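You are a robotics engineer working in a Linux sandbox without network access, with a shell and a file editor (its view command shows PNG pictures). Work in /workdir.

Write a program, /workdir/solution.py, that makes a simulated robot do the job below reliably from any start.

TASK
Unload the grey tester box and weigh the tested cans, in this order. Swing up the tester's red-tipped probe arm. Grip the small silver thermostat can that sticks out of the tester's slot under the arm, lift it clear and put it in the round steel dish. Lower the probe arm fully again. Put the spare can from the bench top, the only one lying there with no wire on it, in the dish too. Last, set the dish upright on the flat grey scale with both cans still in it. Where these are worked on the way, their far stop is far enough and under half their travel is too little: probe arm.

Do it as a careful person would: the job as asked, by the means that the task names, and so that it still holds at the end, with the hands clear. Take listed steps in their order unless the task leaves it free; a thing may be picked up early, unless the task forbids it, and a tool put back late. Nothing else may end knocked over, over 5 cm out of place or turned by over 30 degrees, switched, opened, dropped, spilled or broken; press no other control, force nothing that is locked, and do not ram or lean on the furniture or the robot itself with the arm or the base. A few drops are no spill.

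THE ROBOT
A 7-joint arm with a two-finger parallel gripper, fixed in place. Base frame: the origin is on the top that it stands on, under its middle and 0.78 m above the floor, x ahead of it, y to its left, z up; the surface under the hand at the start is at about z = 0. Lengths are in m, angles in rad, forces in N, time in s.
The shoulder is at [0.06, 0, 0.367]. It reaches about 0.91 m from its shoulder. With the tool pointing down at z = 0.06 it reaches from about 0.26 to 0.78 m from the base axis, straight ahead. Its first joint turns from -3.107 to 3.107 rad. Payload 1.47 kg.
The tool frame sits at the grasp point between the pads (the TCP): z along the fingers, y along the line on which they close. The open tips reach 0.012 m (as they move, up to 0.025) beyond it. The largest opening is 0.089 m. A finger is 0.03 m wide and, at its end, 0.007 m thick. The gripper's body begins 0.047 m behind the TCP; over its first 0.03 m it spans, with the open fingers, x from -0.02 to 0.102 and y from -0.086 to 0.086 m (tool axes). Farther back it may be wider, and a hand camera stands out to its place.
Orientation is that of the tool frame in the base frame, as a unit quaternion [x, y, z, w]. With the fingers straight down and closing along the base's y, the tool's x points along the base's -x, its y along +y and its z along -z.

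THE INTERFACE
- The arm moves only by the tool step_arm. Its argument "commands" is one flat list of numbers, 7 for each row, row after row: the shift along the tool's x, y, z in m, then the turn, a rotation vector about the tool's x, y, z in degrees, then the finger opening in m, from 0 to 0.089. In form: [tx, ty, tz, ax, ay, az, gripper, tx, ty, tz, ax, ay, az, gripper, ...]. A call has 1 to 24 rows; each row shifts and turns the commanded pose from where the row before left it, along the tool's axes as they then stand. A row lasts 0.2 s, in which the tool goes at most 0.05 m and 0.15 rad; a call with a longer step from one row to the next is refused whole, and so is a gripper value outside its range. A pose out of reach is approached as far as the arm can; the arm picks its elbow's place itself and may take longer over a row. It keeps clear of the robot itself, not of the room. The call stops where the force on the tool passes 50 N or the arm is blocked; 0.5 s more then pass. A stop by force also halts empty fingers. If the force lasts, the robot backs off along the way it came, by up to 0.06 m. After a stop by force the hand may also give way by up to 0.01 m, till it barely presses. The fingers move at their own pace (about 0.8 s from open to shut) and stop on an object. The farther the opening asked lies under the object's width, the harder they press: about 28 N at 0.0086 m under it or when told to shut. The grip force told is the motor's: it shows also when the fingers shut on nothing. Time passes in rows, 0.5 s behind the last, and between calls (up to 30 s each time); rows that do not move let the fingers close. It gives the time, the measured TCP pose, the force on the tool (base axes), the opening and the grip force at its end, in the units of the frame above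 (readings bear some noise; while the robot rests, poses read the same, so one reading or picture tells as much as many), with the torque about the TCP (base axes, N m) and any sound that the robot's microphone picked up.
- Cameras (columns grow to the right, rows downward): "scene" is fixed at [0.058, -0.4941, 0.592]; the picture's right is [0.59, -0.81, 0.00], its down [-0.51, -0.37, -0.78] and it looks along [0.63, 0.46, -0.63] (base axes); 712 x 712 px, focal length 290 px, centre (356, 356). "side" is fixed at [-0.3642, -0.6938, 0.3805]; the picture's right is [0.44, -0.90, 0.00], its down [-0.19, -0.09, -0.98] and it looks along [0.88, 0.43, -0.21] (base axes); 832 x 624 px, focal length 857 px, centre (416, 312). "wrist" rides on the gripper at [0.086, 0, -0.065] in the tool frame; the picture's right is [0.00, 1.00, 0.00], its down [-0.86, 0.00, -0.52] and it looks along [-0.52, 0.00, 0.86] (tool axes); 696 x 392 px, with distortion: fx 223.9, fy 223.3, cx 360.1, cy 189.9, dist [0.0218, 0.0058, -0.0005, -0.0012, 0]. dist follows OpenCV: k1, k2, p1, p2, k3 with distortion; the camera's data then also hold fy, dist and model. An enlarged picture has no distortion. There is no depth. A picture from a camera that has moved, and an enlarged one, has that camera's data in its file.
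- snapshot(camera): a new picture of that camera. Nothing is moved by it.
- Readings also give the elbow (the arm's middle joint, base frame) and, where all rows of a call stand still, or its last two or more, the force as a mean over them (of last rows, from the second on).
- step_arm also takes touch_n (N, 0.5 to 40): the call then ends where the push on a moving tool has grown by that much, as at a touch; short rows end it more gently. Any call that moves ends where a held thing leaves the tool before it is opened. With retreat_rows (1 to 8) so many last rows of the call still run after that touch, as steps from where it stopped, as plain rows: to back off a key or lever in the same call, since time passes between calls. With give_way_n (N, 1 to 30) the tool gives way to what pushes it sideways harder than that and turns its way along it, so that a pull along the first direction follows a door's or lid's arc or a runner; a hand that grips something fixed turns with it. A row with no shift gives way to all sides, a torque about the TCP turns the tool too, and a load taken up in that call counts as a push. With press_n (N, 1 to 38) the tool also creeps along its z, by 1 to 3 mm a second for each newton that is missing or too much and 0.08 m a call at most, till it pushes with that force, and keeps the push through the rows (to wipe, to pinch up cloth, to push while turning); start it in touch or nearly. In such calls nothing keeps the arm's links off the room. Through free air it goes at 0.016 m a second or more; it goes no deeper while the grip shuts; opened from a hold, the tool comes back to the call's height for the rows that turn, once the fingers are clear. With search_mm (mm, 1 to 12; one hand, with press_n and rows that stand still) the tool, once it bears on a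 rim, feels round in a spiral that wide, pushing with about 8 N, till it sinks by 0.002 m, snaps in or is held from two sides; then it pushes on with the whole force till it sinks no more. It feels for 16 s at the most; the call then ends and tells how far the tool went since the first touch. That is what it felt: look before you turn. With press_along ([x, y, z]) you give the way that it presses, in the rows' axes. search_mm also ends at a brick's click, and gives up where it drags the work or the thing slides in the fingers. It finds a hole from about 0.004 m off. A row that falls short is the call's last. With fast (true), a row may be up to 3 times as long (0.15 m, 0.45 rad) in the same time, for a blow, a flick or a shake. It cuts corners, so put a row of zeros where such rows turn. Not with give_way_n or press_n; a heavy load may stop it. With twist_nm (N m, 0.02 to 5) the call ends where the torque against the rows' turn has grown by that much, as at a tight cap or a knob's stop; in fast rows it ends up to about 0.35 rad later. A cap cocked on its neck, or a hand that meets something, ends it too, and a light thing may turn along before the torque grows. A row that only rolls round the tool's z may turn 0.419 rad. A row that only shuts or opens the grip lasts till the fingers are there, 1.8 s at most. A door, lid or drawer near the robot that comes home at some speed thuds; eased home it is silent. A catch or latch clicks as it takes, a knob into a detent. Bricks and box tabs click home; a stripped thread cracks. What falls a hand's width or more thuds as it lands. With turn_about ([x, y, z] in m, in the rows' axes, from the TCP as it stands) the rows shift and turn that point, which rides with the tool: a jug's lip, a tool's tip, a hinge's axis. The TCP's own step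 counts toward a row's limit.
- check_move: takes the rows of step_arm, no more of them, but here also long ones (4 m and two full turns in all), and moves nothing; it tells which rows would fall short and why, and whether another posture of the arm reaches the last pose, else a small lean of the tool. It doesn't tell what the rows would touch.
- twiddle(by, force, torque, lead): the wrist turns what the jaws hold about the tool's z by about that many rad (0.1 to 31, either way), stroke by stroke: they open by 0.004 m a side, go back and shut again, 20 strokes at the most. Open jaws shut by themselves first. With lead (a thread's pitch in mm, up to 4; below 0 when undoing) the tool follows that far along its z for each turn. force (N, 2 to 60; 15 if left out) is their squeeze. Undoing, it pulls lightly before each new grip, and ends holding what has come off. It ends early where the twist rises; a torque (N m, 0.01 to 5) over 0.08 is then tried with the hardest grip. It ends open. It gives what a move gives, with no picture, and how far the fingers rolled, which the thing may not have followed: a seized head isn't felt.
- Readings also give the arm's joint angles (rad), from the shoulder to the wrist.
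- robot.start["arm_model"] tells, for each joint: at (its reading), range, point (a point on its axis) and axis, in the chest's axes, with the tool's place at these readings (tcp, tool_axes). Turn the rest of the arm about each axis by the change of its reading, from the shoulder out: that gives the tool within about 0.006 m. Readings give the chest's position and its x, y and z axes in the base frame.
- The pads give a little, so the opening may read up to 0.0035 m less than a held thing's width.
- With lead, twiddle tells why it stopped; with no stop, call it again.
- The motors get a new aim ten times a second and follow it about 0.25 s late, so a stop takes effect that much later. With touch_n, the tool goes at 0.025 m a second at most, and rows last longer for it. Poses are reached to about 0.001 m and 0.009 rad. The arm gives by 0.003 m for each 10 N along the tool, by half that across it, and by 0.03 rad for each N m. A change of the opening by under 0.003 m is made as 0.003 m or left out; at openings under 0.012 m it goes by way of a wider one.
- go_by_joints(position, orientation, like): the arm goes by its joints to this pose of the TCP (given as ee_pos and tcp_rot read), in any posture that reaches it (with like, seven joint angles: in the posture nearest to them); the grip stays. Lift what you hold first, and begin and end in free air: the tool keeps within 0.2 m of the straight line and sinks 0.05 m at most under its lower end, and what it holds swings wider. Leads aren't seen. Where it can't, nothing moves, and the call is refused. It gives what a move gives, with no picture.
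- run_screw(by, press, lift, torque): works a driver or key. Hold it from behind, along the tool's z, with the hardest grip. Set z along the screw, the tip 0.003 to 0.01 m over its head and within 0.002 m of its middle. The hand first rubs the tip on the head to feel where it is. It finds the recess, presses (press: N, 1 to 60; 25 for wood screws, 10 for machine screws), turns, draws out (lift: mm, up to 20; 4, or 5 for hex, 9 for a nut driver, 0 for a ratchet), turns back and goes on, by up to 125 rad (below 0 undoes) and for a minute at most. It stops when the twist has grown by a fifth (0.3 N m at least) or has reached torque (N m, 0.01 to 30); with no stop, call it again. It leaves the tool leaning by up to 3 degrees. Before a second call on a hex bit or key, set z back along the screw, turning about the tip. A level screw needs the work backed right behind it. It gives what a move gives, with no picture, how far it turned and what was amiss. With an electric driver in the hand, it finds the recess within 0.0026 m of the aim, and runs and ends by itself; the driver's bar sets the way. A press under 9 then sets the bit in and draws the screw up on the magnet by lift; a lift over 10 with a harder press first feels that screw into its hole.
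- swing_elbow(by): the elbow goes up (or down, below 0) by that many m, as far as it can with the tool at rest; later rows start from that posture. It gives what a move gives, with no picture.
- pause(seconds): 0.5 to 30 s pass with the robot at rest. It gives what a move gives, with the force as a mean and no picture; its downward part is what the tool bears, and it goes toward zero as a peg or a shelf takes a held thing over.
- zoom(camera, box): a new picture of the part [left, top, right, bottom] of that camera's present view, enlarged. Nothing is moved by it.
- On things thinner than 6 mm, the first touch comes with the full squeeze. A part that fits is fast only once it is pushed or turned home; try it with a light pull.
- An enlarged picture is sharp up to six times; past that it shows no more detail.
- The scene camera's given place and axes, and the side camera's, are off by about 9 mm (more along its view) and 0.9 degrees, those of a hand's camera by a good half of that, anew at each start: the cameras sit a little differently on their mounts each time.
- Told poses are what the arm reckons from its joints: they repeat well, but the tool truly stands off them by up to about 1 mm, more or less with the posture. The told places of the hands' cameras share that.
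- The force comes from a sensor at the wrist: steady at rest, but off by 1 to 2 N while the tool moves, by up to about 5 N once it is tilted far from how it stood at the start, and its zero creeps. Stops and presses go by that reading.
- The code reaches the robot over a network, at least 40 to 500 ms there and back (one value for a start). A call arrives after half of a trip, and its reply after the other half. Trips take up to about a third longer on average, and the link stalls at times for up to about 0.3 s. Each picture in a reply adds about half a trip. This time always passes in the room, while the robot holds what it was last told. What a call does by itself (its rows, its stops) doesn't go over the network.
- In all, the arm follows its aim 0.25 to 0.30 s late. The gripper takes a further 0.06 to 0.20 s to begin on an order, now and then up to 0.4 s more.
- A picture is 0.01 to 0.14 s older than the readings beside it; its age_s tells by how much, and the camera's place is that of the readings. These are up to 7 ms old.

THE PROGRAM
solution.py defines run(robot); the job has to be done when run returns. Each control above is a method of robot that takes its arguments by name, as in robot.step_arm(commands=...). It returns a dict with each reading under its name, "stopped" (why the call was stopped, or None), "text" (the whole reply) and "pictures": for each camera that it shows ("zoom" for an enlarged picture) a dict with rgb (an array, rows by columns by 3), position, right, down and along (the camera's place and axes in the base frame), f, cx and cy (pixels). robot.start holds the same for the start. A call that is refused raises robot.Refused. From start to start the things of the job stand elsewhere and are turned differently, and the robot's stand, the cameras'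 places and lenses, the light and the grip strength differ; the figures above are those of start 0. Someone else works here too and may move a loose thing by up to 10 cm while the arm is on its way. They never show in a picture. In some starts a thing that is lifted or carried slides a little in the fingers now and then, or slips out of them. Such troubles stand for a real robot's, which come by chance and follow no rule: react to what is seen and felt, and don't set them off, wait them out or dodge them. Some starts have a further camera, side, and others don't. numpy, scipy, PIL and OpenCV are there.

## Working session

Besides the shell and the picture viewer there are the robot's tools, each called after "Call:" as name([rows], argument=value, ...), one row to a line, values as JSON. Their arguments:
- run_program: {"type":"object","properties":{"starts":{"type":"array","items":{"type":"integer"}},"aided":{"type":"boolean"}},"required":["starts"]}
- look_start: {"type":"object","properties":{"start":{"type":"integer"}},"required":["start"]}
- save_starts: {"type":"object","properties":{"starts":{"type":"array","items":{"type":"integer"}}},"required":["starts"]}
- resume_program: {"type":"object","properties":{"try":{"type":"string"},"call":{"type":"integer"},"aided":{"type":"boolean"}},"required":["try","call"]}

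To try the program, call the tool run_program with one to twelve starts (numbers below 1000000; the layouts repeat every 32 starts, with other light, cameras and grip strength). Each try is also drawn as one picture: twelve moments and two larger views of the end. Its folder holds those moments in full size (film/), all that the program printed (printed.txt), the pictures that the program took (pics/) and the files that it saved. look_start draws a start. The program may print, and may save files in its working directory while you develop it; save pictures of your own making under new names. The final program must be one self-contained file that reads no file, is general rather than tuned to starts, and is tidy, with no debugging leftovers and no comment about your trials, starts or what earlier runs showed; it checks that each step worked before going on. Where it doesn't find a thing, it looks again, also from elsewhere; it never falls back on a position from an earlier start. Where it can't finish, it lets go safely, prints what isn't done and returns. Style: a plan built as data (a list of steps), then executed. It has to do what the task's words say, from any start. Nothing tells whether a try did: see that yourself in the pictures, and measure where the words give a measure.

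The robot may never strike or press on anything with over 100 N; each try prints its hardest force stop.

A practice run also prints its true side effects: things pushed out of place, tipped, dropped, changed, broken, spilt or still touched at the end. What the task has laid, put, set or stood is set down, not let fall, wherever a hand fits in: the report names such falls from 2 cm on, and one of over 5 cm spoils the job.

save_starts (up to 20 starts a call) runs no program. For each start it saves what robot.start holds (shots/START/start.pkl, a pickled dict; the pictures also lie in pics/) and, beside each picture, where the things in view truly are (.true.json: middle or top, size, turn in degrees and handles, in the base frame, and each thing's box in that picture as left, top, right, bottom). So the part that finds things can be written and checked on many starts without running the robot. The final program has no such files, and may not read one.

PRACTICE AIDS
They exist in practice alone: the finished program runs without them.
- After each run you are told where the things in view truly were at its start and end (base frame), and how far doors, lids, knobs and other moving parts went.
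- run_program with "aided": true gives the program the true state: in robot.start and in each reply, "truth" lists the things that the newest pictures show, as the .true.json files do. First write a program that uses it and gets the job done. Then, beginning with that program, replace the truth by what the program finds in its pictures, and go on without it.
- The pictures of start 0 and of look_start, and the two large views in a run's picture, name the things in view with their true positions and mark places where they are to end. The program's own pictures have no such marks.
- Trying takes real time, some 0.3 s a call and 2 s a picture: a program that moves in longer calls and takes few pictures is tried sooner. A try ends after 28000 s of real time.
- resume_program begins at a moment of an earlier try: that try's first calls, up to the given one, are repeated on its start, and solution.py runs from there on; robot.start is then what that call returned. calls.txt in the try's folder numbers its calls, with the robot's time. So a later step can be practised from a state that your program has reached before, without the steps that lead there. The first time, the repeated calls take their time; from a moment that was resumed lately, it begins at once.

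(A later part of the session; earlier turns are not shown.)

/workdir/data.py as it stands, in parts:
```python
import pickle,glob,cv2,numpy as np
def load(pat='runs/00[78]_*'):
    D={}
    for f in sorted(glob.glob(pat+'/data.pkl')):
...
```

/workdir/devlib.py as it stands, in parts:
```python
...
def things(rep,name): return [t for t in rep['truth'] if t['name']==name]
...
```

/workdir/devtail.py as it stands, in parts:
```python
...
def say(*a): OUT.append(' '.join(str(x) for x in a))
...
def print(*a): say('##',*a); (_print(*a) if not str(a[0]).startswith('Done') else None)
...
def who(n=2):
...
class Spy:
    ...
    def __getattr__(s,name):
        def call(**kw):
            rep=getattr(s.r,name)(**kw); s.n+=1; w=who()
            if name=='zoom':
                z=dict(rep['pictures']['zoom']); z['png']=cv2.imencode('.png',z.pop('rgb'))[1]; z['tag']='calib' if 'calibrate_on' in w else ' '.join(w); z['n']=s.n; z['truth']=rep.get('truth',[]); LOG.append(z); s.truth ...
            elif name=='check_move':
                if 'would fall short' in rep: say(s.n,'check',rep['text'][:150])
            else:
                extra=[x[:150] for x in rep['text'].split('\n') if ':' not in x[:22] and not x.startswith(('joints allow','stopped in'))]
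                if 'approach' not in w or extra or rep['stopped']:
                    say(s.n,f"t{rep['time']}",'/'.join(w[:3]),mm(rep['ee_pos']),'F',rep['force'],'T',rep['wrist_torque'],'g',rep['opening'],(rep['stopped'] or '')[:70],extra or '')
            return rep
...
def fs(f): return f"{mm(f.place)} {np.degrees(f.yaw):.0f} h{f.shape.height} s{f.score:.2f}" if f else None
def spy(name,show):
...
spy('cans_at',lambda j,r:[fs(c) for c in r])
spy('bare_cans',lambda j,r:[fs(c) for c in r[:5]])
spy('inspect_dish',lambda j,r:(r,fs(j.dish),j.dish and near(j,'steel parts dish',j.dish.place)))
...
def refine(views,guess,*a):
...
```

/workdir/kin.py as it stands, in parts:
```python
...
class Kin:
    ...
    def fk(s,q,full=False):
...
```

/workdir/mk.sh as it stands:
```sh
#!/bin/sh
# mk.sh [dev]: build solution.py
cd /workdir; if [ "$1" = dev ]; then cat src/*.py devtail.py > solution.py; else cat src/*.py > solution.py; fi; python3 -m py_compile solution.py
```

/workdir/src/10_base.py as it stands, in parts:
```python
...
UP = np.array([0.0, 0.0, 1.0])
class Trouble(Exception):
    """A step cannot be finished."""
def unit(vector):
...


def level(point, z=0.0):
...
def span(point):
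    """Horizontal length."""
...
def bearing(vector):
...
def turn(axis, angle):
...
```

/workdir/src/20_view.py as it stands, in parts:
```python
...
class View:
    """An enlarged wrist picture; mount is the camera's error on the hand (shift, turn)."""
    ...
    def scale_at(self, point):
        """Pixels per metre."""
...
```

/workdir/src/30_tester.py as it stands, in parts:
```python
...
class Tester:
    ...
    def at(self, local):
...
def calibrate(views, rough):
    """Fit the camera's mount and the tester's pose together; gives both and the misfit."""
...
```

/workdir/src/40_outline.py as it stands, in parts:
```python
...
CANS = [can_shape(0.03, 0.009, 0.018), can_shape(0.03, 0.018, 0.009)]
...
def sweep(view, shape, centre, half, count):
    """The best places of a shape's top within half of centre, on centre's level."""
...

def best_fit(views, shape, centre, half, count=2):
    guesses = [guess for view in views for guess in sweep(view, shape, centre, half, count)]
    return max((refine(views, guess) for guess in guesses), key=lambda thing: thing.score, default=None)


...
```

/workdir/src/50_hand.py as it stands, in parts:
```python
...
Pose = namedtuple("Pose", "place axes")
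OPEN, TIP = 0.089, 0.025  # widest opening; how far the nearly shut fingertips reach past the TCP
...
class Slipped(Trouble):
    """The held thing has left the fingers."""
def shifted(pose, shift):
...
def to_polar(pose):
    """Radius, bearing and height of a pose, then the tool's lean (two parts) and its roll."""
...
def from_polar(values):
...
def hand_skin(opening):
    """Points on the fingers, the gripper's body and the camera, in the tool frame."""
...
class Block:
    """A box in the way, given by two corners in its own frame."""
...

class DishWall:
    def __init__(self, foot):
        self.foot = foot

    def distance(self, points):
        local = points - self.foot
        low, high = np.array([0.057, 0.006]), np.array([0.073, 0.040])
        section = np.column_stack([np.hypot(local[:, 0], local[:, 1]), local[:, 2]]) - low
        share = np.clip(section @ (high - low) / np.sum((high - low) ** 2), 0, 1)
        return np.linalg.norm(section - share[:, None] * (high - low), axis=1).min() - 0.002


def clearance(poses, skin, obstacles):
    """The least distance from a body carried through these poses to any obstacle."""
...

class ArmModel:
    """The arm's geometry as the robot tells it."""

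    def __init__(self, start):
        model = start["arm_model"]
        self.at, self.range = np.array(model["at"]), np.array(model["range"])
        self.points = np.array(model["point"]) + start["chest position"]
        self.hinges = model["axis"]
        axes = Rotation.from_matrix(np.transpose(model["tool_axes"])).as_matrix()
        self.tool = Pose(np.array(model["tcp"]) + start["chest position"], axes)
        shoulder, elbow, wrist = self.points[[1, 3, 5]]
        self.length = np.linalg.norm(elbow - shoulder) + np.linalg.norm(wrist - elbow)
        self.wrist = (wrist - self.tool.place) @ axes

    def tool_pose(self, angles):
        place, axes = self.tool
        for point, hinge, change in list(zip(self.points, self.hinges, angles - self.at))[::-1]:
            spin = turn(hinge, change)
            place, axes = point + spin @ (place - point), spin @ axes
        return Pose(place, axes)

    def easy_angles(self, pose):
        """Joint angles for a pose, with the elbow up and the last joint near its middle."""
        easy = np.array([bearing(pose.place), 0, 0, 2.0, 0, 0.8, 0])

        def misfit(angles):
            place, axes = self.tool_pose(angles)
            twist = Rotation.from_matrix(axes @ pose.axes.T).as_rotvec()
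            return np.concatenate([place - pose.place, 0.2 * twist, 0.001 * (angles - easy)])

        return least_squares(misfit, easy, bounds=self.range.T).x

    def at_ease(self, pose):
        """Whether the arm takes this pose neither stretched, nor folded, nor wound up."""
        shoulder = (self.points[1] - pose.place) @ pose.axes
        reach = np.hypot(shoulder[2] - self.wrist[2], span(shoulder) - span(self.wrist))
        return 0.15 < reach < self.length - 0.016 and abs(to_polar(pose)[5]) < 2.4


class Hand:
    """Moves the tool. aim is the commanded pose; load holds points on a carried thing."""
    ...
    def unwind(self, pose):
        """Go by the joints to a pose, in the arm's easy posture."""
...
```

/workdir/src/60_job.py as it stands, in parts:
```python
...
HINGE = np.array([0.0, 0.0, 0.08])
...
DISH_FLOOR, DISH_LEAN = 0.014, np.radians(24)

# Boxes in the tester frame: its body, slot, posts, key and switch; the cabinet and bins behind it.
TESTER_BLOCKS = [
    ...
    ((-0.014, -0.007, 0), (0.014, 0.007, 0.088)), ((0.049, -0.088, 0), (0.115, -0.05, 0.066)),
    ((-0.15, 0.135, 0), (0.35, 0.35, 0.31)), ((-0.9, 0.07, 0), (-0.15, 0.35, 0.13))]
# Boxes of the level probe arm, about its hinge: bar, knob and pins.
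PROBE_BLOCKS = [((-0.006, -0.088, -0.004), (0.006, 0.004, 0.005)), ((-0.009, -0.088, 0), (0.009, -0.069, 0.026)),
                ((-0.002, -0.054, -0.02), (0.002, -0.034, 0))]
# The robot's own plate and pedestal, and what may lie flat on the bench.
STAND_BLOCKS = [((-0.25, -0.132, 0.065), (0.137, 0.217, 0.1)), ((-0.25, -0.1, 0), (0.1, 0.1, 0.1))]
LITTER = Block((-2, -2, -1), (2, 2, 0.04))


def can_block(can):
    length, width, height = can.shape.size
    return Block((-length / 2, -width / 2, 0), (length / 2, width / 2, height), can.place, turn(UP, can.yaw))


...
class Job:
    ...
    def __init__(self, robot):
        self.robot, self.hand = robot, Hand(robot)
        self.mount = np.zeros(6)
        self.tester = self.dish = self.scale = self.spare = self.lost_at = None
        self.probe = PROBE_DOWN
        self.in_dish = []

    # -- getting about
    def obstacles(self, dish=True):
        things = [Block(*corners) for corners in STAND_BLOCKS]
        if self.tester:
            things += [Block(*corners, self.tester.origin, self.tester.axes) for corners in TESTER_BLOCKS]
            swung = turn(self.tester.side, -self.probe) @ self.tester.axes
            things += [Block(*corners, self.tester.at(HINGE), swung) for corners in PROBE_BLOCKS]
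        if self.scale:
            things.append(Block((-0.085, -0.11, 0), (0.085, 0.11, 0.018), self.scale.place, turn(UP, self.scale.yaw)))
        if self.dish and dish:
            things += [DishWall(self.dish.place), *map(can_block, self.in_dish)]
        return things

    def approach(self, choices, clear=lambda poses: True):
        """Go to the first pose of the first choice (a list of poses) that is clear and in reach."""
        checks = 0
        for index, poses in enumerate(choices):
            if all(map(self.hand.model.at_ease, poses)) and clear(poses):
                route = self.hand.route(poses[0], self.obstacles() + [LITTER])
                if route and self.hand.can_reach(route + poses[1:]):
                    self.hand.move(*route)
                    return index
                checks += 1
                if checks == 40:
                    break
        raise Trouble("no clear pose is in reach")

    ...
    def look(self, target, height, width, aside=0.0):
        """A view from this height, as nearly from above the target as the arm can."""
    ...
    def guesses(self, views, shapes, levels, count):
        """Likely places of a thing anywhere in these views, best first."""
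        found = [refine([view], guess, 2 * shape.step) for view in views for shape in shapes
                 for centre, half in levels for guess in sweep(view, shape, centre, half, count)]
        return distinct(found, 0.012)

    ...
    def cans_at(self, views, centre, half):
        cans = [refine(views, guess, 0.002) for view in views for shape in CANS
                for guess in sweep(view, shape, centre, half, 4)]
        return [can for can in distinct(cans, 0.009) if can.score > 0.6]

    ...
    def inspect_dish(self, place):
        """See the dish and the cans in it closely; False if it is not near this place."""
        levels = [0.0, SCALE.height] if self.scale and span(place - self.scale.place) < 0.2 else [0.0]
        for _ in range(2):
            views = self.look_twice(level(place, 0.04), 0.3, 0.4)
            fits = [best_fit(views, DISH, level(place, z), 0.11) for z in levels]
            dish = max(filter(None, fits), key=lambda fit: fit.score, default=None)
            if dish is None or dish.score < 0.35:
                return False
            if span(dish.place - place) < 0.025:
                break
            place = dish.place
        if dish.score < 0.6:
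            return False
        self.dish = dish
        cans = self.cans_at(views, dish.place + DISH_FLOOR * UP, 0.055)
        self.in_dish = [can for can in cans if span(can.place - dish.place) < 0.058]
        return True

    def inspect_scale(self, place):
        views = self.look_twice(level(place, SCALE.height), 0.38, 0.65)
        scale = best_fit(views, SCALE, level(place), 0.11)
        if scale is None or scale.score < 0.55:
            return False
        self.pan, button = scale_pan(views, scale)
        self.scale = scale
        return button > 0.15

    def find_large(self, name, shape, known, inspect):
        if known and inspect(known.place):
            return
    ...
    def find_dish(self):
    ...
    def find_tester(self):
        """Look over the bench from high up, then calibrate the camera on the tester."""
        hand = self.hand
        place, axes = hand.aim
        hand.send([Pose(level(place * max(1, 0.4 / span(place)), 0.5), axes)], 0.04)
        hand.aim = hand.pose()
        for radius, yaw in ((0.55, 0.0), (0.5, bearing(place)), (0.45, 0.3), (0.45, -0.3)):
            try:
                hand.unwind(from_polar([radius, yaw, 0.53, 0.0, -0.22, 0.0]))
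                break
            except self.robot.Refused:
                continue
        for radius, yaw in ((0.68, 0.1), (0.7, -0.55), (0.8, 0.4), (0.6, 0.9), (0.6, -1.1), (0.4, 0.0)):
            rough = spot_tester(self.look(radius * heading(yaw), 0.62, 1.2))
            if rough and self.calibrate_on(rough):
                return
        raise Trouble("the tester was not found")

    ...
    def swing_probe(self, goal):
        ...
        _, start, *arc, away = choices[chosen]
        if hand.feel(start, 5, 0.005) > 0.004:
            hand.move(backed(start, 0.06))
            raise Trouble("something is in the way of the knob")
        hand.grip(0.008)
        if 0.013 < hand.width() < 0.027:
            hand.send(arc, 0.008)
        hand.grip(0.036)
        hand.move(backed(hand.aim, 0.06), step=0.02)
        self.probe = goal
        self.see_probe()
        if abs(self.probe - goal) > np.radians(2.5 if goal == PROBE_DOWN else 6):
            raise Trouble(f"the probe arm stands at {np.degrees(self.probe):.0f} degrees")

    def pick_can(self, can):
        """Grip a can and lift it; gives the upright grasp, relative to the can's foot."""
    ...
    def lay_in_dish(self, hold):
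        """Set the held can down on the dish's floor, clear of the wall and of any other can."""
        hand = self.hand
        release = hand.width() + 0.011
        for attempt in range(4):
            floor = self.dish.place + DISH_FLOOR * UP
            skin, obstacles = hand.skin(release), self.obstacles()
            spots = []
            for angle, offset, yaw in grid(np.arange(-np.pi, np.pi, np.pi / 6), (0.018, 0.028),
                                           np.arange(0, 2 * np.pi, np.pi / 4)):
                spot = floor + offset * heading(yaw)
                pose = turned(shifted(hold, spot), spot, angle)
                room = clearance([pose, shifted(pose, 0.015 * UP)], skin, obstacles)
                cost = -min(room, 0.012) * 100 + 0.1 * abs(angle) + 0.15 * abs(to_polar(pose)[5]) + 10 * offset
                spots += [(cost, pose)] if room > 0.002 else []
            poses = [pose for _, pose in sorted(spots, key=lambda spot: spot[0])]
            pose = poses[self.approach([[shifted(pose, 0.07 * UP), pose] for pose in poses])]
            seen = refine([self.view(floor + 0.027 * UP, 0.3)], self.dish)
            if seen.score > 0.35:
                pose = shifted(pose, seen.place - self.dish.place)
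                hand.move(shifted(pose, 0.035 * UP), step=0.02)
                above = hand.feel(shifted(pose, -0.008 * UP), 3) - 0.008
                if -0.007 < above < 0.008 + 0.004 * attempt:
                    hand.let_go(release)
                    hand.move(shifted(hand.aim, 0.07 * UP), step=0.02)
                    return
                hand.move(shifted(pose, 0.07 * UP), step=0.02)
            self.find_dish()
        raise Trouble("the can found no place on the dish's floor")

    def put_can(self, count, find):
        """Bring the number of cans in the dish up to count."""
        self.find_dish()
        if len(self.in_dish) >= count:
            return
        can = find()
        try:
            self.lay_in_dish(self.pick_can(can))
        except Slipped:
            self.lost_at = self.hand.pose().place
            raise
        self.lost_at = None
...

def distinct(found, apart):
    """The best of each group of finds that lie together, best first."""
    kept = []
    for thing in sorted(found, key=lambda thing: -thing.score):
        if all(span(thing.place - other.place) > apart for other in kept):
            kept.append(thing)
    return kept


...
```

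View /workdir/v/a.jpg

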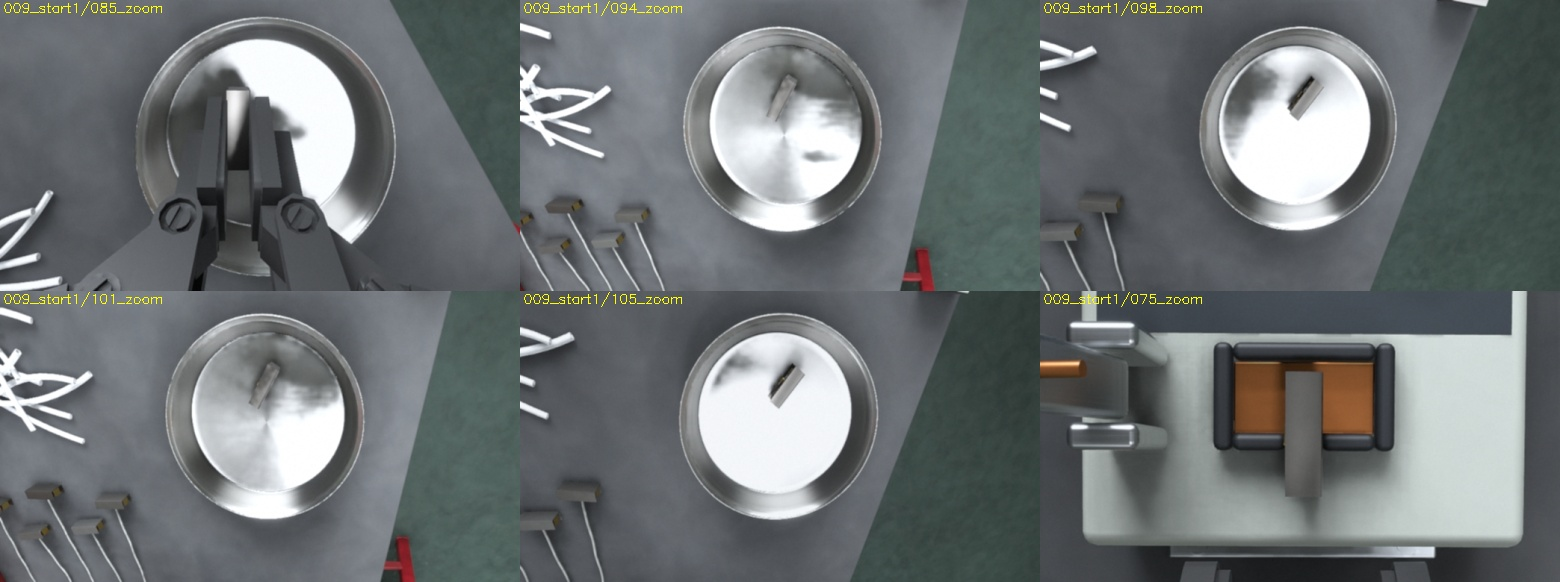

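```bash
cd /workdir && cat > t4.py <<'E'
import glob,pickle,time
exec(''.join(open(f).read() for f in sorted(glob.glob('src/[12345]*.py'))))
from kin import Kin
st=pickle.load(open('shots/1/start.pkl','rb')); k=Kin(st)
for q4 in (0,0.2,0.4,0.5,0.6,0.8,1,2,2.6,2.8,2.9,3.0,3.1,3.15):
    p,R,P,A=k.fk(np.array([0,0,0,q4,0,0,0]),True); print(q4,np.linalg.norm(P[5]-P[1]).round(3))
print(ArmModel(st).length, ArmModel(st).wrist)
from data import *
D=load('runs/009*'); d=D['009_start1']
m,t,e=calibrate([View(v,np.zeros(6)) for v in d['views'] if v['tag']=='calib'],Tester(0.626,0.299,0))
for v in d['views']:
    if 'inspect_dish' in v['tag']:
        V=View(v,m); print(v['n'],v['rgb'].shape,round(V.scale_at(np.array([.342,.025,0.02]))))
        for s in CANS:
            r=[refine([V],g,0.002) for g in sweep(V,s,np.array([.342,.025,0.014]),0.055,4)]
            print('   ',[(np.round(x.place[:2]*1000).tolist(),round(np.degrees(x.yaw)),round(x.score,2)) for x in r])
E
python3 t4.py
```

```text
0 0.636
0.2 0.646
0.4 0.649
0.5 0.648
0.6 0.646
0.8 0.636
1 0.62
2 0.454
2.6 0.298
2.8 0.24
2.9 0.211
3.0 0.181
3.1 0.151
3.15 0.137
0.6488246518066515 [ 0.07098661 -0.02722383 -0.24670858]
48 (390, 696, 3) 1642
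    [([288.0, 65.0], 134, 0.25), ([310.0, 74.0], 37, 0.32), ([389.0, 8.0], 165, 0.2), ([377.0, -9.0], 84, 0.3)]
    [([303.0, 80.0], 38, 0.49), ([286.0, 71.0], 139, 0.42), ([381.0, -9.0], 43, 0.41), ([288.0, -14.0], 123, 0.37)]
51 (390, 696, 3) 1645
    [([289.0, -15.0], 51, 0.33), ([379.0, 56.0], 45, 0.42), ([362.0, 65.0], 81, 0.43), ([295.0, 63.0], 57, 0.26)]
    [([291.0, -26.0], 46, 0.44), ([288.0, 66.0], 58, 0.46), ([375.0, 65.0], 147, 0.35), ([306.0, -31.0], 147, 0.45)]
76 (390, 696, 3) 1647
    [([286.0, 62.0], 139, 0.36), ([365.0, 16.0], 137, 0.41), ([375.0, 24.0], 150, 0.48), ([361.0, -20.0], 67, 0.38)]
    [([304.0, 80.0], 36, 0.49), ([289.0, 74.0], 138, 0.42), ([364.0, 24.0], 154, 0.46), ([288.0, -15.0], 126, 0.38)]
79 (390, 696, 3) 1641
    [([373.0, 25.0], 150, 0.88), ([288.0, -14.0], 48, 0.33), ([295.0, 64.0], 56, 0.25), ([371.0, 38.0], 51, 0.13)]
    [([374.0, 27.0], 149, 0.54), ([293.0, -27.0], 47, 0.38), ([288.0, 67.0], 59, 0.45), ([371.0, 68.0], 149, 0.57)]
82 (390, 696, 3) 1651
    [([289.0, 66.0], 135, 0.34), ([379.0, 25.0], 135, 0.5), ([375.0, 24.0], 150, 0.59), ([365.0, -17.0], 110, 0.38)]
    [([302.0, 79.0], 38, 0.52), ([366.0, -17.0], 108, 0.37), ([289.0, 75.0], 137, 0.38), ([365.0, 20.0], 142, 0.37)]
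85 (390, 696, 3) 1651
    [([374.0, 26.0], 150, 0.91), ([291.0, -17.0], 52, 0.28), ([377.0, 70.0], 136, 0.43), ([292.0, 69.0], 50, 0.52)]
    [([375.0, 27.0], 149, 0.55), ([293.0, -26.0], 45, 0.38), ([303.0, -28.0], 142, 0.37), ([289.0, 66.0], 59, 0.37)]
```

```bash
cd /workdir && python3 - <<'E'
s=open('src/50_hand.py').read()
a=s.index('class ArmModel:')
s=s[:a]+'''class ArmModel:
    """The arm's geometry as the robot tells it."""

    def __init__(self, start):
        model = start["arm_model"]
        self.at, self.range = np.array(model["at"]), np.array(model["range"])
        self.points = np.array(model["point"]) + start["chest position"]
        self.hinges = np.array([unit(axis) for axis in model["axis"]])
        axes = Rotation.from_matrix(np.transpose(model["tool_axes"])).as_matrix()
        self.tool = Pose(np.array(model["tcp"]) + start["chest position"], axes)
        shoulder, elbow, wrist = self.points[[1, 3, 5]]
        self.length = np.linalg.norm(elbow - shoulder) + np.linalg.norm(wrist - elbow)
        self.wrist = (wrist - self.tool.place) @ axes

    def tool_pose(self, angles):
        place, axes = self.tool
        spins = Rotation.from_rotvec(self.hinges * (angles - self.at)[:, None]).as_matrix()
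        for point, spin in zip(self.points[::-1], spins[::-1]):
            place, axes = point + spin @ (place - point), spin @ axes
        return Pose(place, axes)

    def angles(self, pose, like=None):
        """Joint angles for a pose, near like or else with the elbow up; None if there are none."""
        weights = 0.001
        if like is None:
            like = np.array([bearing(pose.place), 0, 0, 2.0, 0, 0.8, -to_polar(pose)[5]])
            weights = np.array([1, 0.1, 2, 0.1, 0.7, 0.1, 0.2]) * 0.001

        def misfit(angles):
            place, axes = self.tool_pose(angles)
            twist = Rotation.from_matrix(axes @ pose.axes.T).as_rotvec()
            return np.concatenate([place - pose.place, 0.2 * twist, weights * (angles - like)])

        low, high = self.range.T + [[0.02], [-0.02]]
        fit = least_squares(misfit, np.clip(like, low, high), bounds=(low, high), gtol=1e-10, max_nfev=60)
        return fit.x if np.linalg.norm(fit.fun[:6]) < 0.001 else None

    def at_ease(self, pose):
        """Whether the arm takes this pose neither stretched, nor folded, nor wound up."""
        shoulder = (self.points[1] - pose.place) @ pose.axes
        reach = np.hypot(shoulder[2] - self.wrist[2], span(shoulder) - span(self.wrist))
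        return 0.19 < reach < self.length - 0.016 and abs(to_polar(pose)[5]) < 2.4


class Hand:
    """Moves the tool. aim is the commanded pose; load holds points on a carried thing."""

    def __init__(self, robot):
        self.robot, self.reading = robot, robot.start
        self.model = ArmModel(robot.start)
        self.aim, self.opening, self.load = self.pose(), OPEN, None

    def pose(self):
        return Pose(np.array(self.reading["ee_pos"]), Rotation.from_quat(self.reading["tcp_rot"]).as_matrix())

    def width(self):
        return self.reading["opening"]

    def skin(self, opening=None):
        skin = hand_skin(self.opening if opening is None else opening)
        return skin if self.load is None else np.concatenate([skin, self.load])

    def rows(self, poses, step, twist):
        rows, (place, axes) = [], self.aim
        for goal in poses:
            spin = Rotation.from_matrix(axes.T @ goal.axes).as_rotvec()
            count = max(1, int(np.ceil(max(np.linalg.norm(goal.place - place) / step, np.linalg.norm(spin) / twist))))
            for _ in range(count):
                rows.append([*(axes.T @ (goal.place - place) / count), *np.degrees(spin / count), self.opening])
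                axes = axes @ Rotation.from_rotvec(spin / count).as_matrix()
            place, axes = goal
        return np.array(rows)

    def can_reach(self, poses):
        reply = self.robot.check_move(commands=self.rows(poses, np.inf, np.inf).ravel().tolist())
        return "would fall short" not in reply

    def note(self, reading, goal):
        """Take in the reply to a move; False if the robot stopped on the way."""
        self.reading = reading
        self.aim = self.pose() if reading["stopped"] else goal
        if self.load is not None and self.width() < 0.002:
            self.load = None
            raise Slipped("it slipped out of the fingers")
        return not reading["stopped"]

    def send(self, poses, step, twist=0.12, **options):
        """Go through the poses on straight lines; False if the robot stopped on the way."""
        rows = self.rows(poses, step, twist)
        return all(self.note(self.robot.step_arm(commands=rows[first:first + 24].ravel().tolist(), **options),
                             poses[-1]) for first in range(0, len(rows), 24))

    def move(self, goal, step=0.02):
        """Go straight through free air, and make up for what is left over at the end."""
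        for _ in range(3):
            if not self.send([goal], step):
                raise Trouble(f"the arm was stopped: {self.reading['stopped']}")
            place, axes = self.pose()
            miss = np.linalg.norm(place - goal.place)
            if miss < 0.0025 and Rotation.from_matrix(axes.T @ goal.axes).magnitude() < 0.025:
                return
            self.aim = self.pose()
        if miss > 0.006:
            raise Trouble("a pose was out of reach")

    def feel(self, goal, force, step=0.003):
        """Go straight towards a pose until something is touched; gives the distance left."""
        way = unit(goal.place - self.aim.place)
        left = np.inf
        while not self.send([goal], step, touch_n=force):
            before, left = left, max(0.0, float(np.dot(goal.place - self.pose().place, way)))
            self.aim = shifted(goal, -left * way)
            if left > before - 0.0015 or left < 0.001:
                return left
        return 0.0

    def grip(self, opening):
        self.opening = opening
        self.send([self.aim], 1.0)

    def let_go(self, opening):
        self.load = None
        self.grip(opening)

    def swing(self, goal, angles):
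        """Go by the joints to a pose in this posture, in short legs."""
        now = np.array(self.reading["joint angles"])
        legs = np.linspace(now, angles, int(np.abs(angles - now)[:6].max() / 0.8) + 2)[1:]
        for pose, like in zip([*map(self.model.tool_pose, legs[:-1]), goal], legs):
            reading = self.robot.go_by_joints(position=pose.place.tolist(), like=like.tolist(),
                                              orientation=Rotation.from_matrix(pose.axes).as_quat().tolist())
            if not self.note(reading, pose):
                raise Trouble(f"the arm was stopped: {reading['stopped']}")

    def cross_to(self, goal, obstacles):
        """Rise no more than is needed and go to over a pose, elbow up; False if there is no clear way."""
        skin = self.skin(max(self.opening, self.width()))
        for height in (0.09, 0.11, 0.13, 0.15, 0.18, 0.22, 0.27, 0.36, 0.5):
            start, end = (shifted(pose, max(0.0, height - pose.place[2]) * UP) for pose in (self.aim, goal))
            first, last = self.model.angles(start, np.array(self.reading["joint angles"])), self.model.angles(end)
            if first is None or last is None:
                continue
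            down = [Pose(place, goal.axes) for place in np.linspace(end.place, goal.place, 8)]
            if (clearance(map(self.model.tool_pose, np.linspace(first, last, 25)), skin, obstacles + [LITTER]) > 0.012
                    and clearance(down, skin, obstacles) > 0.004):
                if height > self.aim.place[2]:
                    self.move(start, 0.04)
                try:
                    self.swing(end, last)
                except self.robot.Refused:
                    return False
                return True
        return False
'''
s=s.replace('''class DishWall:''','''LITTER = Block((-2, -2, -1), (2, 2, 0.035))  # whatever may lie about on the bench


class DishWall:''')
open('src/50_hand.py','w').write(s)

s=open('src/60_job.py').read()
s=s.replace('''# The robot's own plate and pedestal, and what may lie flat on the bench.''','''# The robot's own plate and pedestal.''').replace('''LITTER = Block((-2, -2, -1), (2, 2, 0.04))
''','')
s=s.replace('''        checks = 0
        for index, poses in enumerate(choices):
            if all(map(self.hand.model.at_ease, poses)) and clear(poses):
                route = self.hand.route(poses[0], self.obstacles() + [LITTER])
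                if route and self.hand.can_reach(route + poses[1:]):
                    self.hand.move(*route)
                    return index
                checks += 1
                if checks == 40:
                    break
''','''        hand, tries = self.hand, 0
        for index, poses in enumerate(choices):
            if tries < 20 and all(map(hand.model.at_ease, poses)) and clear(poses):
                tries += 1
                if hand.cross_to(poses[0], self.obstacles()) and hand.can_reach(poses):
                    hand.move(poses[0], 0.04)
                    return index
''')
s=s.replace('''        hand.send([Pose(level(place * max(1, 0.4 / span(place)), 0.5), axes)], 0.04)
        hand.aim = hand.pose()
        for radius, yaw in ((0.55, 0.0), (0.5, bearing(place)), (0.45, 0.3), (0.45, -0.3)):
            try:
                hand.unwind(from_polar([radius, yaw, 0.53, 0.0, -0.22, 0.0]))
                break
            except self.robot.Refused:
                continue
''','''        hand.send([Pose(level(place * max(1, 0.4 / span(place)), 0.5), axes)], 0.04)
        hand.aim = hand.pose()
''')
s=s.replace(', step=0.02)',')')
s=s.replace("self.tester = self.dish = self.scale = self.spare = self.lost_at = None","self.tester = self.dish = self.scale = self.pan = self.spare = self.lost_at = None")
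open('src/60_job.py','w').write(s)
E
grep -n "hand.move\|hand.opening" src/60_job.py
```

```text
86:                    hand.move(poses[0], 0.04)
106:            self.hand.opening = OPEN
301:        hand.opening = 0.04
307:            hand.move(backed(start, 0.06))
313:        hand.move(backed(hand.aim, 0.06))
323:        hand.opening = width + 0.014
341:        hand.move(backed(grasp, 0.028))
347:            hand.move(backed(grasp, 0.07))
354:        hand.move(backed(lifted, 0.04))
377:                hand.move(shifted(pose, 0.035 * UP))
381:                    hand.move(shifted(hand.aim, 0.07 * UP))
383:                hand.move(shifted(pose, 0.07 * UP))
440:        hand.opening = 0.03
471:        hand.move(backed(grasp, 0.034))
477:            hand.move(backed(grasp, 0.07))
485:        hand.move(backed(hand.aim, 0.07), step=0.015)
494:        elif hand.opening < 0.02:
```

```bash
cd /workdir && python3 - <<'E'
import json,glob,numpy as np,pickle
np.set_printoptions(precision=2,suppress=True,linewidth=170)
names={}
for s in range(20):
    T={}
    for f in glob.glob(f'shots/{s}/pics/*.true.json')+glob.glob(f'shots/{s}/*.true.json'):
        d=json.load(open(f))
        for t in (d if isinstance(d,list) else d.get('things',d.get('truth'))): T[(t['name'],tuple(t['centre']))]=t
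    pa=[t for t in T.values() if t['name']=='probe arm']
    st=pickle.load(open(f'shots/{s}/start.pkl','rb'))
    for t in T.values(): names.setdefault(t['name'],[]).append(t)
    print(s,np.array(st['ee_pos']),np.array(st['joint angles']),'piv',np.array(pa[0]['pivot'][:2]) if pa else None,[(t['centre'],t.get('size'),t.get('yaw')) for t in T.values() if 'lamp' in t['name']])
print({k:len(v) for k,v in names.items()})
E
```

```text
Traceback (most recent call last):
  File "<stdin>", line 8, in <module>
KeyError: 'centre'
```

```bash
cd /workdir && python3 - <<'E'
import json,glob,numpy as np,pickle
np.set_printoptions(precision=2,suppress=True,linewidth=170)
names={}
for s in range(20):
    T={}
    for f in glob.glob(f'shots/{s}/pics/*.true.json')+glob.glob(f'shots/{s}/*.true.json'):
        d=json.load(open(f))
        for t in (d if isinstance(d,list) else d.get('things',d.get('truth'))): T[(t['name'],tuple(t.get('centre',t.get('top',[]))))]=t
    pa=[t for t in T.values() if t['name']=='probe arm']
    st=pickle.load(open(f'shots/{s}/start.pkl','rb'))
    for t in T.values(): names.setdefault(t['name'],[]).append(t)
    print(s,np.array(st['ee_pos']),np.array(st['joint angles']),'piv',np.array(pa[0]['pivot'][:2]) if pa else None,[(t['centre'],t.get('size'),t.get('yaw')) for t in T.values() if 'lamp' in t['name'] and 'centre' in t and t['size'][2]>0.1])
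print({k:len(v) for k,v in names.items()})
E
```

```text
0 [0.39 0.07 0.38] [ 1.21 -0.72 -0.76  2.31 -0.48  1.41 -2.47] piv [ 0.69 -0.34] [([0.22, 0.305, 0.228], [0.17, 0.374, 0.456], -45.0)]
1 [0.46 0.03 0.31] [ 1.15 -0.38 -0.99  2.29 -0.36  1.09 -2.77] piv [0.62 0.3 ] []
2 [ 0.22 -0.3   0.39] [-1.19 -0.46  0.09  2.3   0.04  1.3   2.02] piv [ 0.62 -0.27] []
3 [0.44 0.08 0.39] [ 1.52 -0.72 -0.98  2.13 -0.58  1.48 -2.41] piv [0.53 0.3 ] []
4 [ 0.46 -0.02  0.39] [ 1.42 -0.79 -1.06  2.07 -0.67  1.53 -2.6 ] piv [0.78 0.3 ] []
5 [ 0.45 -0.02  0.3 ] [-1.7   0.95  1.95  2.29 -0.87  1.41 -2.48] piv [0.53 0.25] []
6 [0.15 0.02 0.19] [ 0.15 -1.02  0.1   3.16  0.09  1.36 -0.16] piv [0.62 0.25] []
7 [ 0.45 -0.09  0.31] [-1.77 -0.94  1.21  2.23  0.87  1.44  2.21] piv [0.57 0.25] []
8 [0.46 0.27 0.31] [ 0.4   0.06  0.2   2.01 -0.01  1.07 -2.54] piv [0.78 0.3 ] []
9 [ 0.47 -0.23  0.39] [-0.56 -0.03  0.04  1.89  0.    1.29  2.62] piv [0.57 0.3 ] []
10 [0.45 0.12 0.32] [ 1.64 -0.59 -1.15  2.25 -0.57  1.21 -2.37] piv [0.57 0.3 ] []
11 [0.5  0.01 0.3 ] [-1.52  0.69  1.78  2.15 -0.71  1.25 -2.55] piv [0.53 0.3 ] []
12 [ 0.48 -0.24  0.3 ] [-0.93  0.07  0.42  2.05 -0.03  1.03  2.65] piv [0.62 0.3 ] []
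13 [0.32 0.28 0.3 ] [ 0.7  -0.28  0.12  2.4   0.04  1.02 -2.35] piv [0.53 0.25] []
14 [ 0.43 -0.17  0.36] [-0.96 -0.26  0.48  2.19  0.13  1.19  2.6 ] piv [0.53 0.25] []
15 [0.48 0.03 0.36] [ 1.5  -0.68 -1.15  2.1  -0.62  1.39 -2.56] piv [0.57 0.3 ] []
16 [0.28 0.35 0.33] [ 0.9  -0.19  0.1   2.22  0.02  1.11 -2.14] piv [0.57 0.3 ] []
17 [ 0.43 -0.24  0.4 ] [-0.68 -0.12  0.11  1.97  0.01  1.29  2.56] piv [0.57 0.3 ] []
18 [0.4  0.23 0.36] [ 0.8  -0.21 -0.19  2.18 -0.04  1.18 -2.51] piv [0.57 0.25] []
19 [0.37 0.14 0.38] [ 1.61 -0.82 -0.86  2.3  -0.59  1.47 -2.14] piv [0.53 0.25] []
{'probe arm': 20, 'thermostat can': 40, 'steel parts dish': 20, 'counting scale pan': 20, 'red parts bin': 1, 'thermostat': 17, 'sleeve offcut': 2, 'lead wire': 7, 'bench lamp': 1, 'sleeve': 85, 'test key': 8, 'tester power switch': 6, 'counting scale': 4, 'counting scale tare button': 2, 'top left small parts cabinet drawer': 4, 'second left small parts cabinet drawer': 3, 'top second small parts cabinet drawer': 3, 'third left small parts cabinet drawer': 1, 'green parts bin': 1, 'second second small parts cabinet drawer': 1}
```

```bash
cd /workdir && python3 - <<'E'
s=open('src/50_hand.py').read()
s=s.replace("(0.09, 0.11, 0.13, 0.15, 0.18, 0.22, 0.27, 0.36, 0.5):","(0.09, 0.11, 0.13, 0.15, 0.18, 0.22, 0.27, 0.36, 0.5, 0.58):")
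s=s.replace('''                if height > self.aim.place[2]:
                    self.move(start, 0.04)
''','''                if height > self.aim.place[2] or self.load is None and abs(self.width() - self.opening) > 0.003:
                    self.move(start, 0.04)
''')
open('src/50_hand.py','w').write(s)

s=open('src/40_outline.py').read()
s=s.replace('''def best_fit(''','''def refine_apart(views, guess):
    """Like refine, for a thing that only some of the views show clearly."""
    *_, second, best = sorted((refine([view], guess, 0.002) for view in views), key=lambda thing: thing.score)
    return best._replace(score=0.7 * best.score + 0.3 * second.score)


def distinct(found):
    """The best of each group of finds that overlap, best first."""
    def covers(thing, point):
        local = (point - thing.place) @ turn(UP, thing.yaw)
        return np.all(np.abs(local[:2]) < np.abs(thing.shape.strokes[..., :2]).max((0, 1)) + 0.002)

    kept = []
    for thing in sorted(found, key=lambda thing: -thing.score):
        if not any(covers(other, thing.place) or covers(thing, other.place) for other in kept):
            kept.append(thing)
    return kept


def best_fit(''')
open('src/40_outline.py','w').write(s)

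s=open('src/60_job.py').read()
a=s.index('def distinct('); b=s.index('Step = ')
s=s[:a]+s[b:]
s=s.replace("distinct(found, 0.012)","distinct(found)").replace("distinct(cans, 0.009)","distinct(cans)")
s=s.replace("the cabinet and bins behind it.","the cabinet, bins and lamp beside it.")
s=s.replace("((-0.9, 0.07, 0), (-0.15, 0.35, 0.13))]","((-0.9, 0.07, 0), (-0.15, 0.35, 0.13)),\n    ((-0.89, -0.08, 0), (-0.69, 0.33, 0.47))]")
s=s.replace('''self.tester.at(HINGE), swung) for corners in PROBE_BLOCKS]
''','''self.tester.at(HINGE), swung) for corners in PROBE_BLOCKS]
        else:
            things.append(UNSEEN)
''')
s=s.replace('''

def can_block(can):''','''UNSEEN = Block((-2, -2, -1), (2, 2, 0.47))  # the bench and all on it, until the tester is found


def can_block(can):''',1).replace('0.1, 0.1, 0.1))]\nUNSEEN','0.1, 0.1, 0.1))]\nUNSEEN')
s=s.replace("max(1, 0.4 / span(place)), 0.5)","max(1, 0.4 / span(place)), 0.53)")
s=s.replace('''        self.dish = dish
        cans = self.cans_at(views, dish.place + DISH_FLOOR * UP, 0.055)
        self.in_dish = [can for can in cans if span(can.place - dish.place) < 0.058]
        return True
''','''        self.dish = dish
        self.count_cans(views)
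        return True

    def count_cans(self, views):
        """Note the cans in the dish; its floor is a mirror, on which they show only from some sides."""
        floor, guesses = self.dish.place + DISH_FLOOR * UP, []
        for aside in (None, -0.1, 0.1, -0.05, 0.05):
            fresh = views if aside is None else [self.look(floor, 0.27, 0.2, aside)]
            views = views if aside is None else views + fresh
            guesses += [guess for view in fresh for shape in CANS for guess in sweep(view, shape, floor, 0.055, 5)
                        if span(guess.place - floor) < 0.055]
            self.in_dish = [can for can in distinct([refine_apart(views, guess) for guess in guesses]) if can.score > 0.62]
            if len(self.in_dish) >= self.cans_taken:
                return
''')
s=s.replace("        self.in_dish = []\n","        self.in_dish, self.cans_taken = [], 0\n")
s=s.replace('''        self.find_dish()
        if len(self.in_dish) >= count:
            return
        can = find()
        try:
            self.lay_in_dish(self.pick_can(can))
        except Slipped:
            self.lost_at = self.hand.pose().place
            raise
        self.lost_at = None
        self.find_dish()
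        if len(self.in_dish) < count:
            raise Trouble("the can is not seen in the dish")
''','''        self.find_dish()
        if self.cans_taken < count or len(self.in_dish) < count:
            can = find()
            try:
                self.lay_in_dish(self.pick_can(can))
            except Slipped:
                self.cans_taken, self.lost_at = count, self.hand.pose().place
                raise
            self.cans_taken, self.lost_at = count, self.dish.place
            self.find_dish()
        if len(self.in_dish) < count:
            raise Trouble("the can is not seen in the dish")
        self.lost_at = None
''')
open('src/60_job.py','w').write(s)

s=open('devtail.py').read()
s=s.replace("spy('bare_cans'","spy('count_cans',lambda j,r:[fs(c) for c in j.in_dish])\nspy('bare_cans'")
s=s.replace("            rep=getattr(s.r,name)(**kw); s.n+=1; w=who()\n","            w=who()\n            try: rep=getattr(s.r,name)(**kw)\n            except s.Refused as e: say(s.n,'REFUSED',name,w,str(e)[:200]); raise\n            s.n+=1\n")
s=s.replace("                if 'approach' not in w or extra or rep['stopped']:","                if name=='go_by_joints' and np.abs(np.array(kw['like'])-rep['joint angles']).max()>0.15: say(s.n,'POSTURE',np.round(kw['like'],2).tolist(),rep['joint angles'])\n                if rep['elbow'][2]<0.45: say(s.n,'ELBOW',rep['elbow'])\n                if not {'approach','cross_to'}&set(w) or extra or rep['stopped']:")
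open('devtail.py','w').write(s)
E
./mk.sh dev; sed -n 1,25p src/60_job.py
```

```text
# ---------------------------------------------------------------- the job

PROBE_DOWN, PROBE_UP = np.radians(-3), np.radians(100)
HINGE = np.array([0.0, 0.0, 0.08])
SLOT = np.array([-0.01, -0.044, 0.0505])  # tester frame; z is the tester's top
DISH_FLOOR, DISH_LEAN = 0.014, np.radians(24)

# Boxes in the tester frame: its body, slot, posts, key and switch; the cabinet, bins and lamp beside it.
TESTER_BLOCKS = [
    ((-0.04, -0.104, 0), (0.132, 0.015, 0.05)), ((0.008, -0.066, 0), (0.013, -0.021, 0.056)),
    ((-0.013, -0.066, 0), (0.013, -0.049, 0.056)), ((-0.013, -0.039, 0), (0.013, -0.021, 0.056)),
    ((-0.014, -0.007, 0), (0.014, 0.007, 0.088)), ((0.049, -0.088, 0), (0.115, -0.05, 0.066)),
    ((-0.15, 0.135, 0), (0.35, 0.35, 0.31)), ((-0.9, 0.07, 0), (-0.15, 0.35, 0.13)),
    ((-0.89, -0.08, 0), (-0.69, 0.33, 0.47))]
# Boxes of the level probe arm, about its hinge: bar, knob and pins.
PROBE_BLOCKS = [((-0.006, -0.088, -0.004), (0.006, 0.004, 0.005)), ((-0.009, -0.088, 0), (0.009, -0.069, 0.026)),
                ((-0.002, -0.054, -0.02), (0.002, -0.034, 0))]
# The robot's own plate and pedestal.
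STAND_BLOCKS = [((-0.25, -0.132, 0.065), (0.137, 0.217, 0.1)), ((-0.25, -0.1, 0), (0.1, 0.1, 0.1))]
UNSEEN = Block((-2, -2, -1), (2, 2, 0.47))  # the bench and all on it, until the tester is found


def can_block(can):
    length, width, height = can.shape.size
    return Block((-length / 2, -width / 2, 0), (length / 2, width / 2, height), can.place, turn(UP, can.yaw))
```

Call:
run_program(starts=[1], aided=true)

```text
start 1: the program ran to its end; ended at 342 s after 229 calls; force stops 0; side effects: none; picture: runs/010_start1/film.png
truly, at the start (base frame, m): probe arm middle [0.625, 0.245, 0.081], turned to -3.0 degrees (shut -3.0, open 100.0); thermostat can middle [0.615, 0.255, 0.06], turned 0.0 degrees; steel parts dish middle [0.342, 0.025, 0.021], turned 12.0 degrees; thermostat can middle [0.455, -0.079, 0.009], turned -87.0 degrees; counting scale pan top [0.738, 0.053, 0.018], turned 0.0 degrees; sleeve middle [0.381, 0.247, 0.019], turned 17.0 degrees; sleeve middle [0.361, 0.223, 0.006], turned 104.0 degrees; sleeve middle [0.367, 0.237, 0.008], turned -77.0 degrees; sleeve middle [0.421, 0.262, 0.005], turned -92.0 degrees; sleeve middle [0.413, 0.264, 0.007], turned 37.0 degrees; sleeve middle [0.372, 0.268, 0.011], turned 113.0 degrees; test key middle [0.685, 0.23, 0.055], slid to -0.0 (shut 0.0, open 0.004); thermostat middle [0.259, 0.185, 0.009], turned 92.0 degrees; sleeve middle [0.357, 0.254, 0.002], turned -111.0 degrees; sleeve middle [0.339, 0.247, 0.002], turned 62.0 degrees; sleeve middle [0.374, 0.273, 0.006], turned -89.0 degrees
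truly, at the end (base frame, m): probe arm middle [0.625, 0.245, 0.081], turned to -3.0 degrees (shut -3.0, open 100.0); thermostat can middle [0.754, 0.045, 0.041], turned -59.0 degrees; steel parts dish middle [0.739, 0.056, 0.039], turned 13.0 degrees; thermostat can middle [0.719, 0.076, 0.041], turned -57.0 degrees; counting scale pan top [0.738, 0.053, 0.018], turned 0.0 degrees; counting scale middle [0.738, 0.035, 0.009], turned 0.0 degrees; tester power switch middle [0.73, 0.22, 0.058], slid to 0.0 (shut 0.0, open 0.018); test key middle [0.685, 0.23, 0.055], slid to -0.0 (shut 0.0, open 0.004); counting scale tare button middle [0.793, -0.051, 0.019], slid to -0.0 (shut 0.0, open 0.002); marker pen middle [0.818, 0.23, 0.009], turned 90.0 degrees; sleeve middle [0.421, 0.262, 0.005], turned -92.0 degrees; insulating tape middle [0.808, 0.36, 0.01], turned 0.0 degrees; sleeve middle [0.413, 0.264, 0.007], turned 37.0 degrees; sleeve middle [0.381, 0.247, 0.019], turned 17.0 degrees; sleeve middle [0.367, 0.237, 0.008], turned -77.0 degrees; sleeve middle [0.361, 0.223, 0.006], turned 104.0 degrees
truly, parts that move: probe arm turns from -3 (shut) to 100 (open) degrees: -3 at the start, -3 to 100 on the way, -3 at the end; test key slides from 0 (shut) to 4 (open) mm: -0 at the start, -0 to -0 on the way, -0 at the end; tester power switch slides from 0 (shut) to 18 (open) mm: 0 at the start, 0 to 0 on the way, 0 at the end; top second small parts cabinet drawer slides from 0 (shut) to 125 (open) mm: 0 at the start, 0 to 0 on the way, 0 at the end; top third small parts cabinet drawer slides from 0 (shut) to 125 (open) mm: 0 at the start, 0 to 0 on the way, 0 at the end; second left small parts cabinet drawer slides from 0 (shut) to 125 (open) mm: 0 at the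 start, 0 to 0 on the way, 0 at the end; counting scale tare button slides from 0 (shut) to 2 (open) mm: -0 at the start, -0 to -0 on the way, -0 at the end; second second small parts cabinet drawer slides from 0 (shut) to 125 (open) mm: 0 at the start, 0 to 0 on the way, 0 at the end
```

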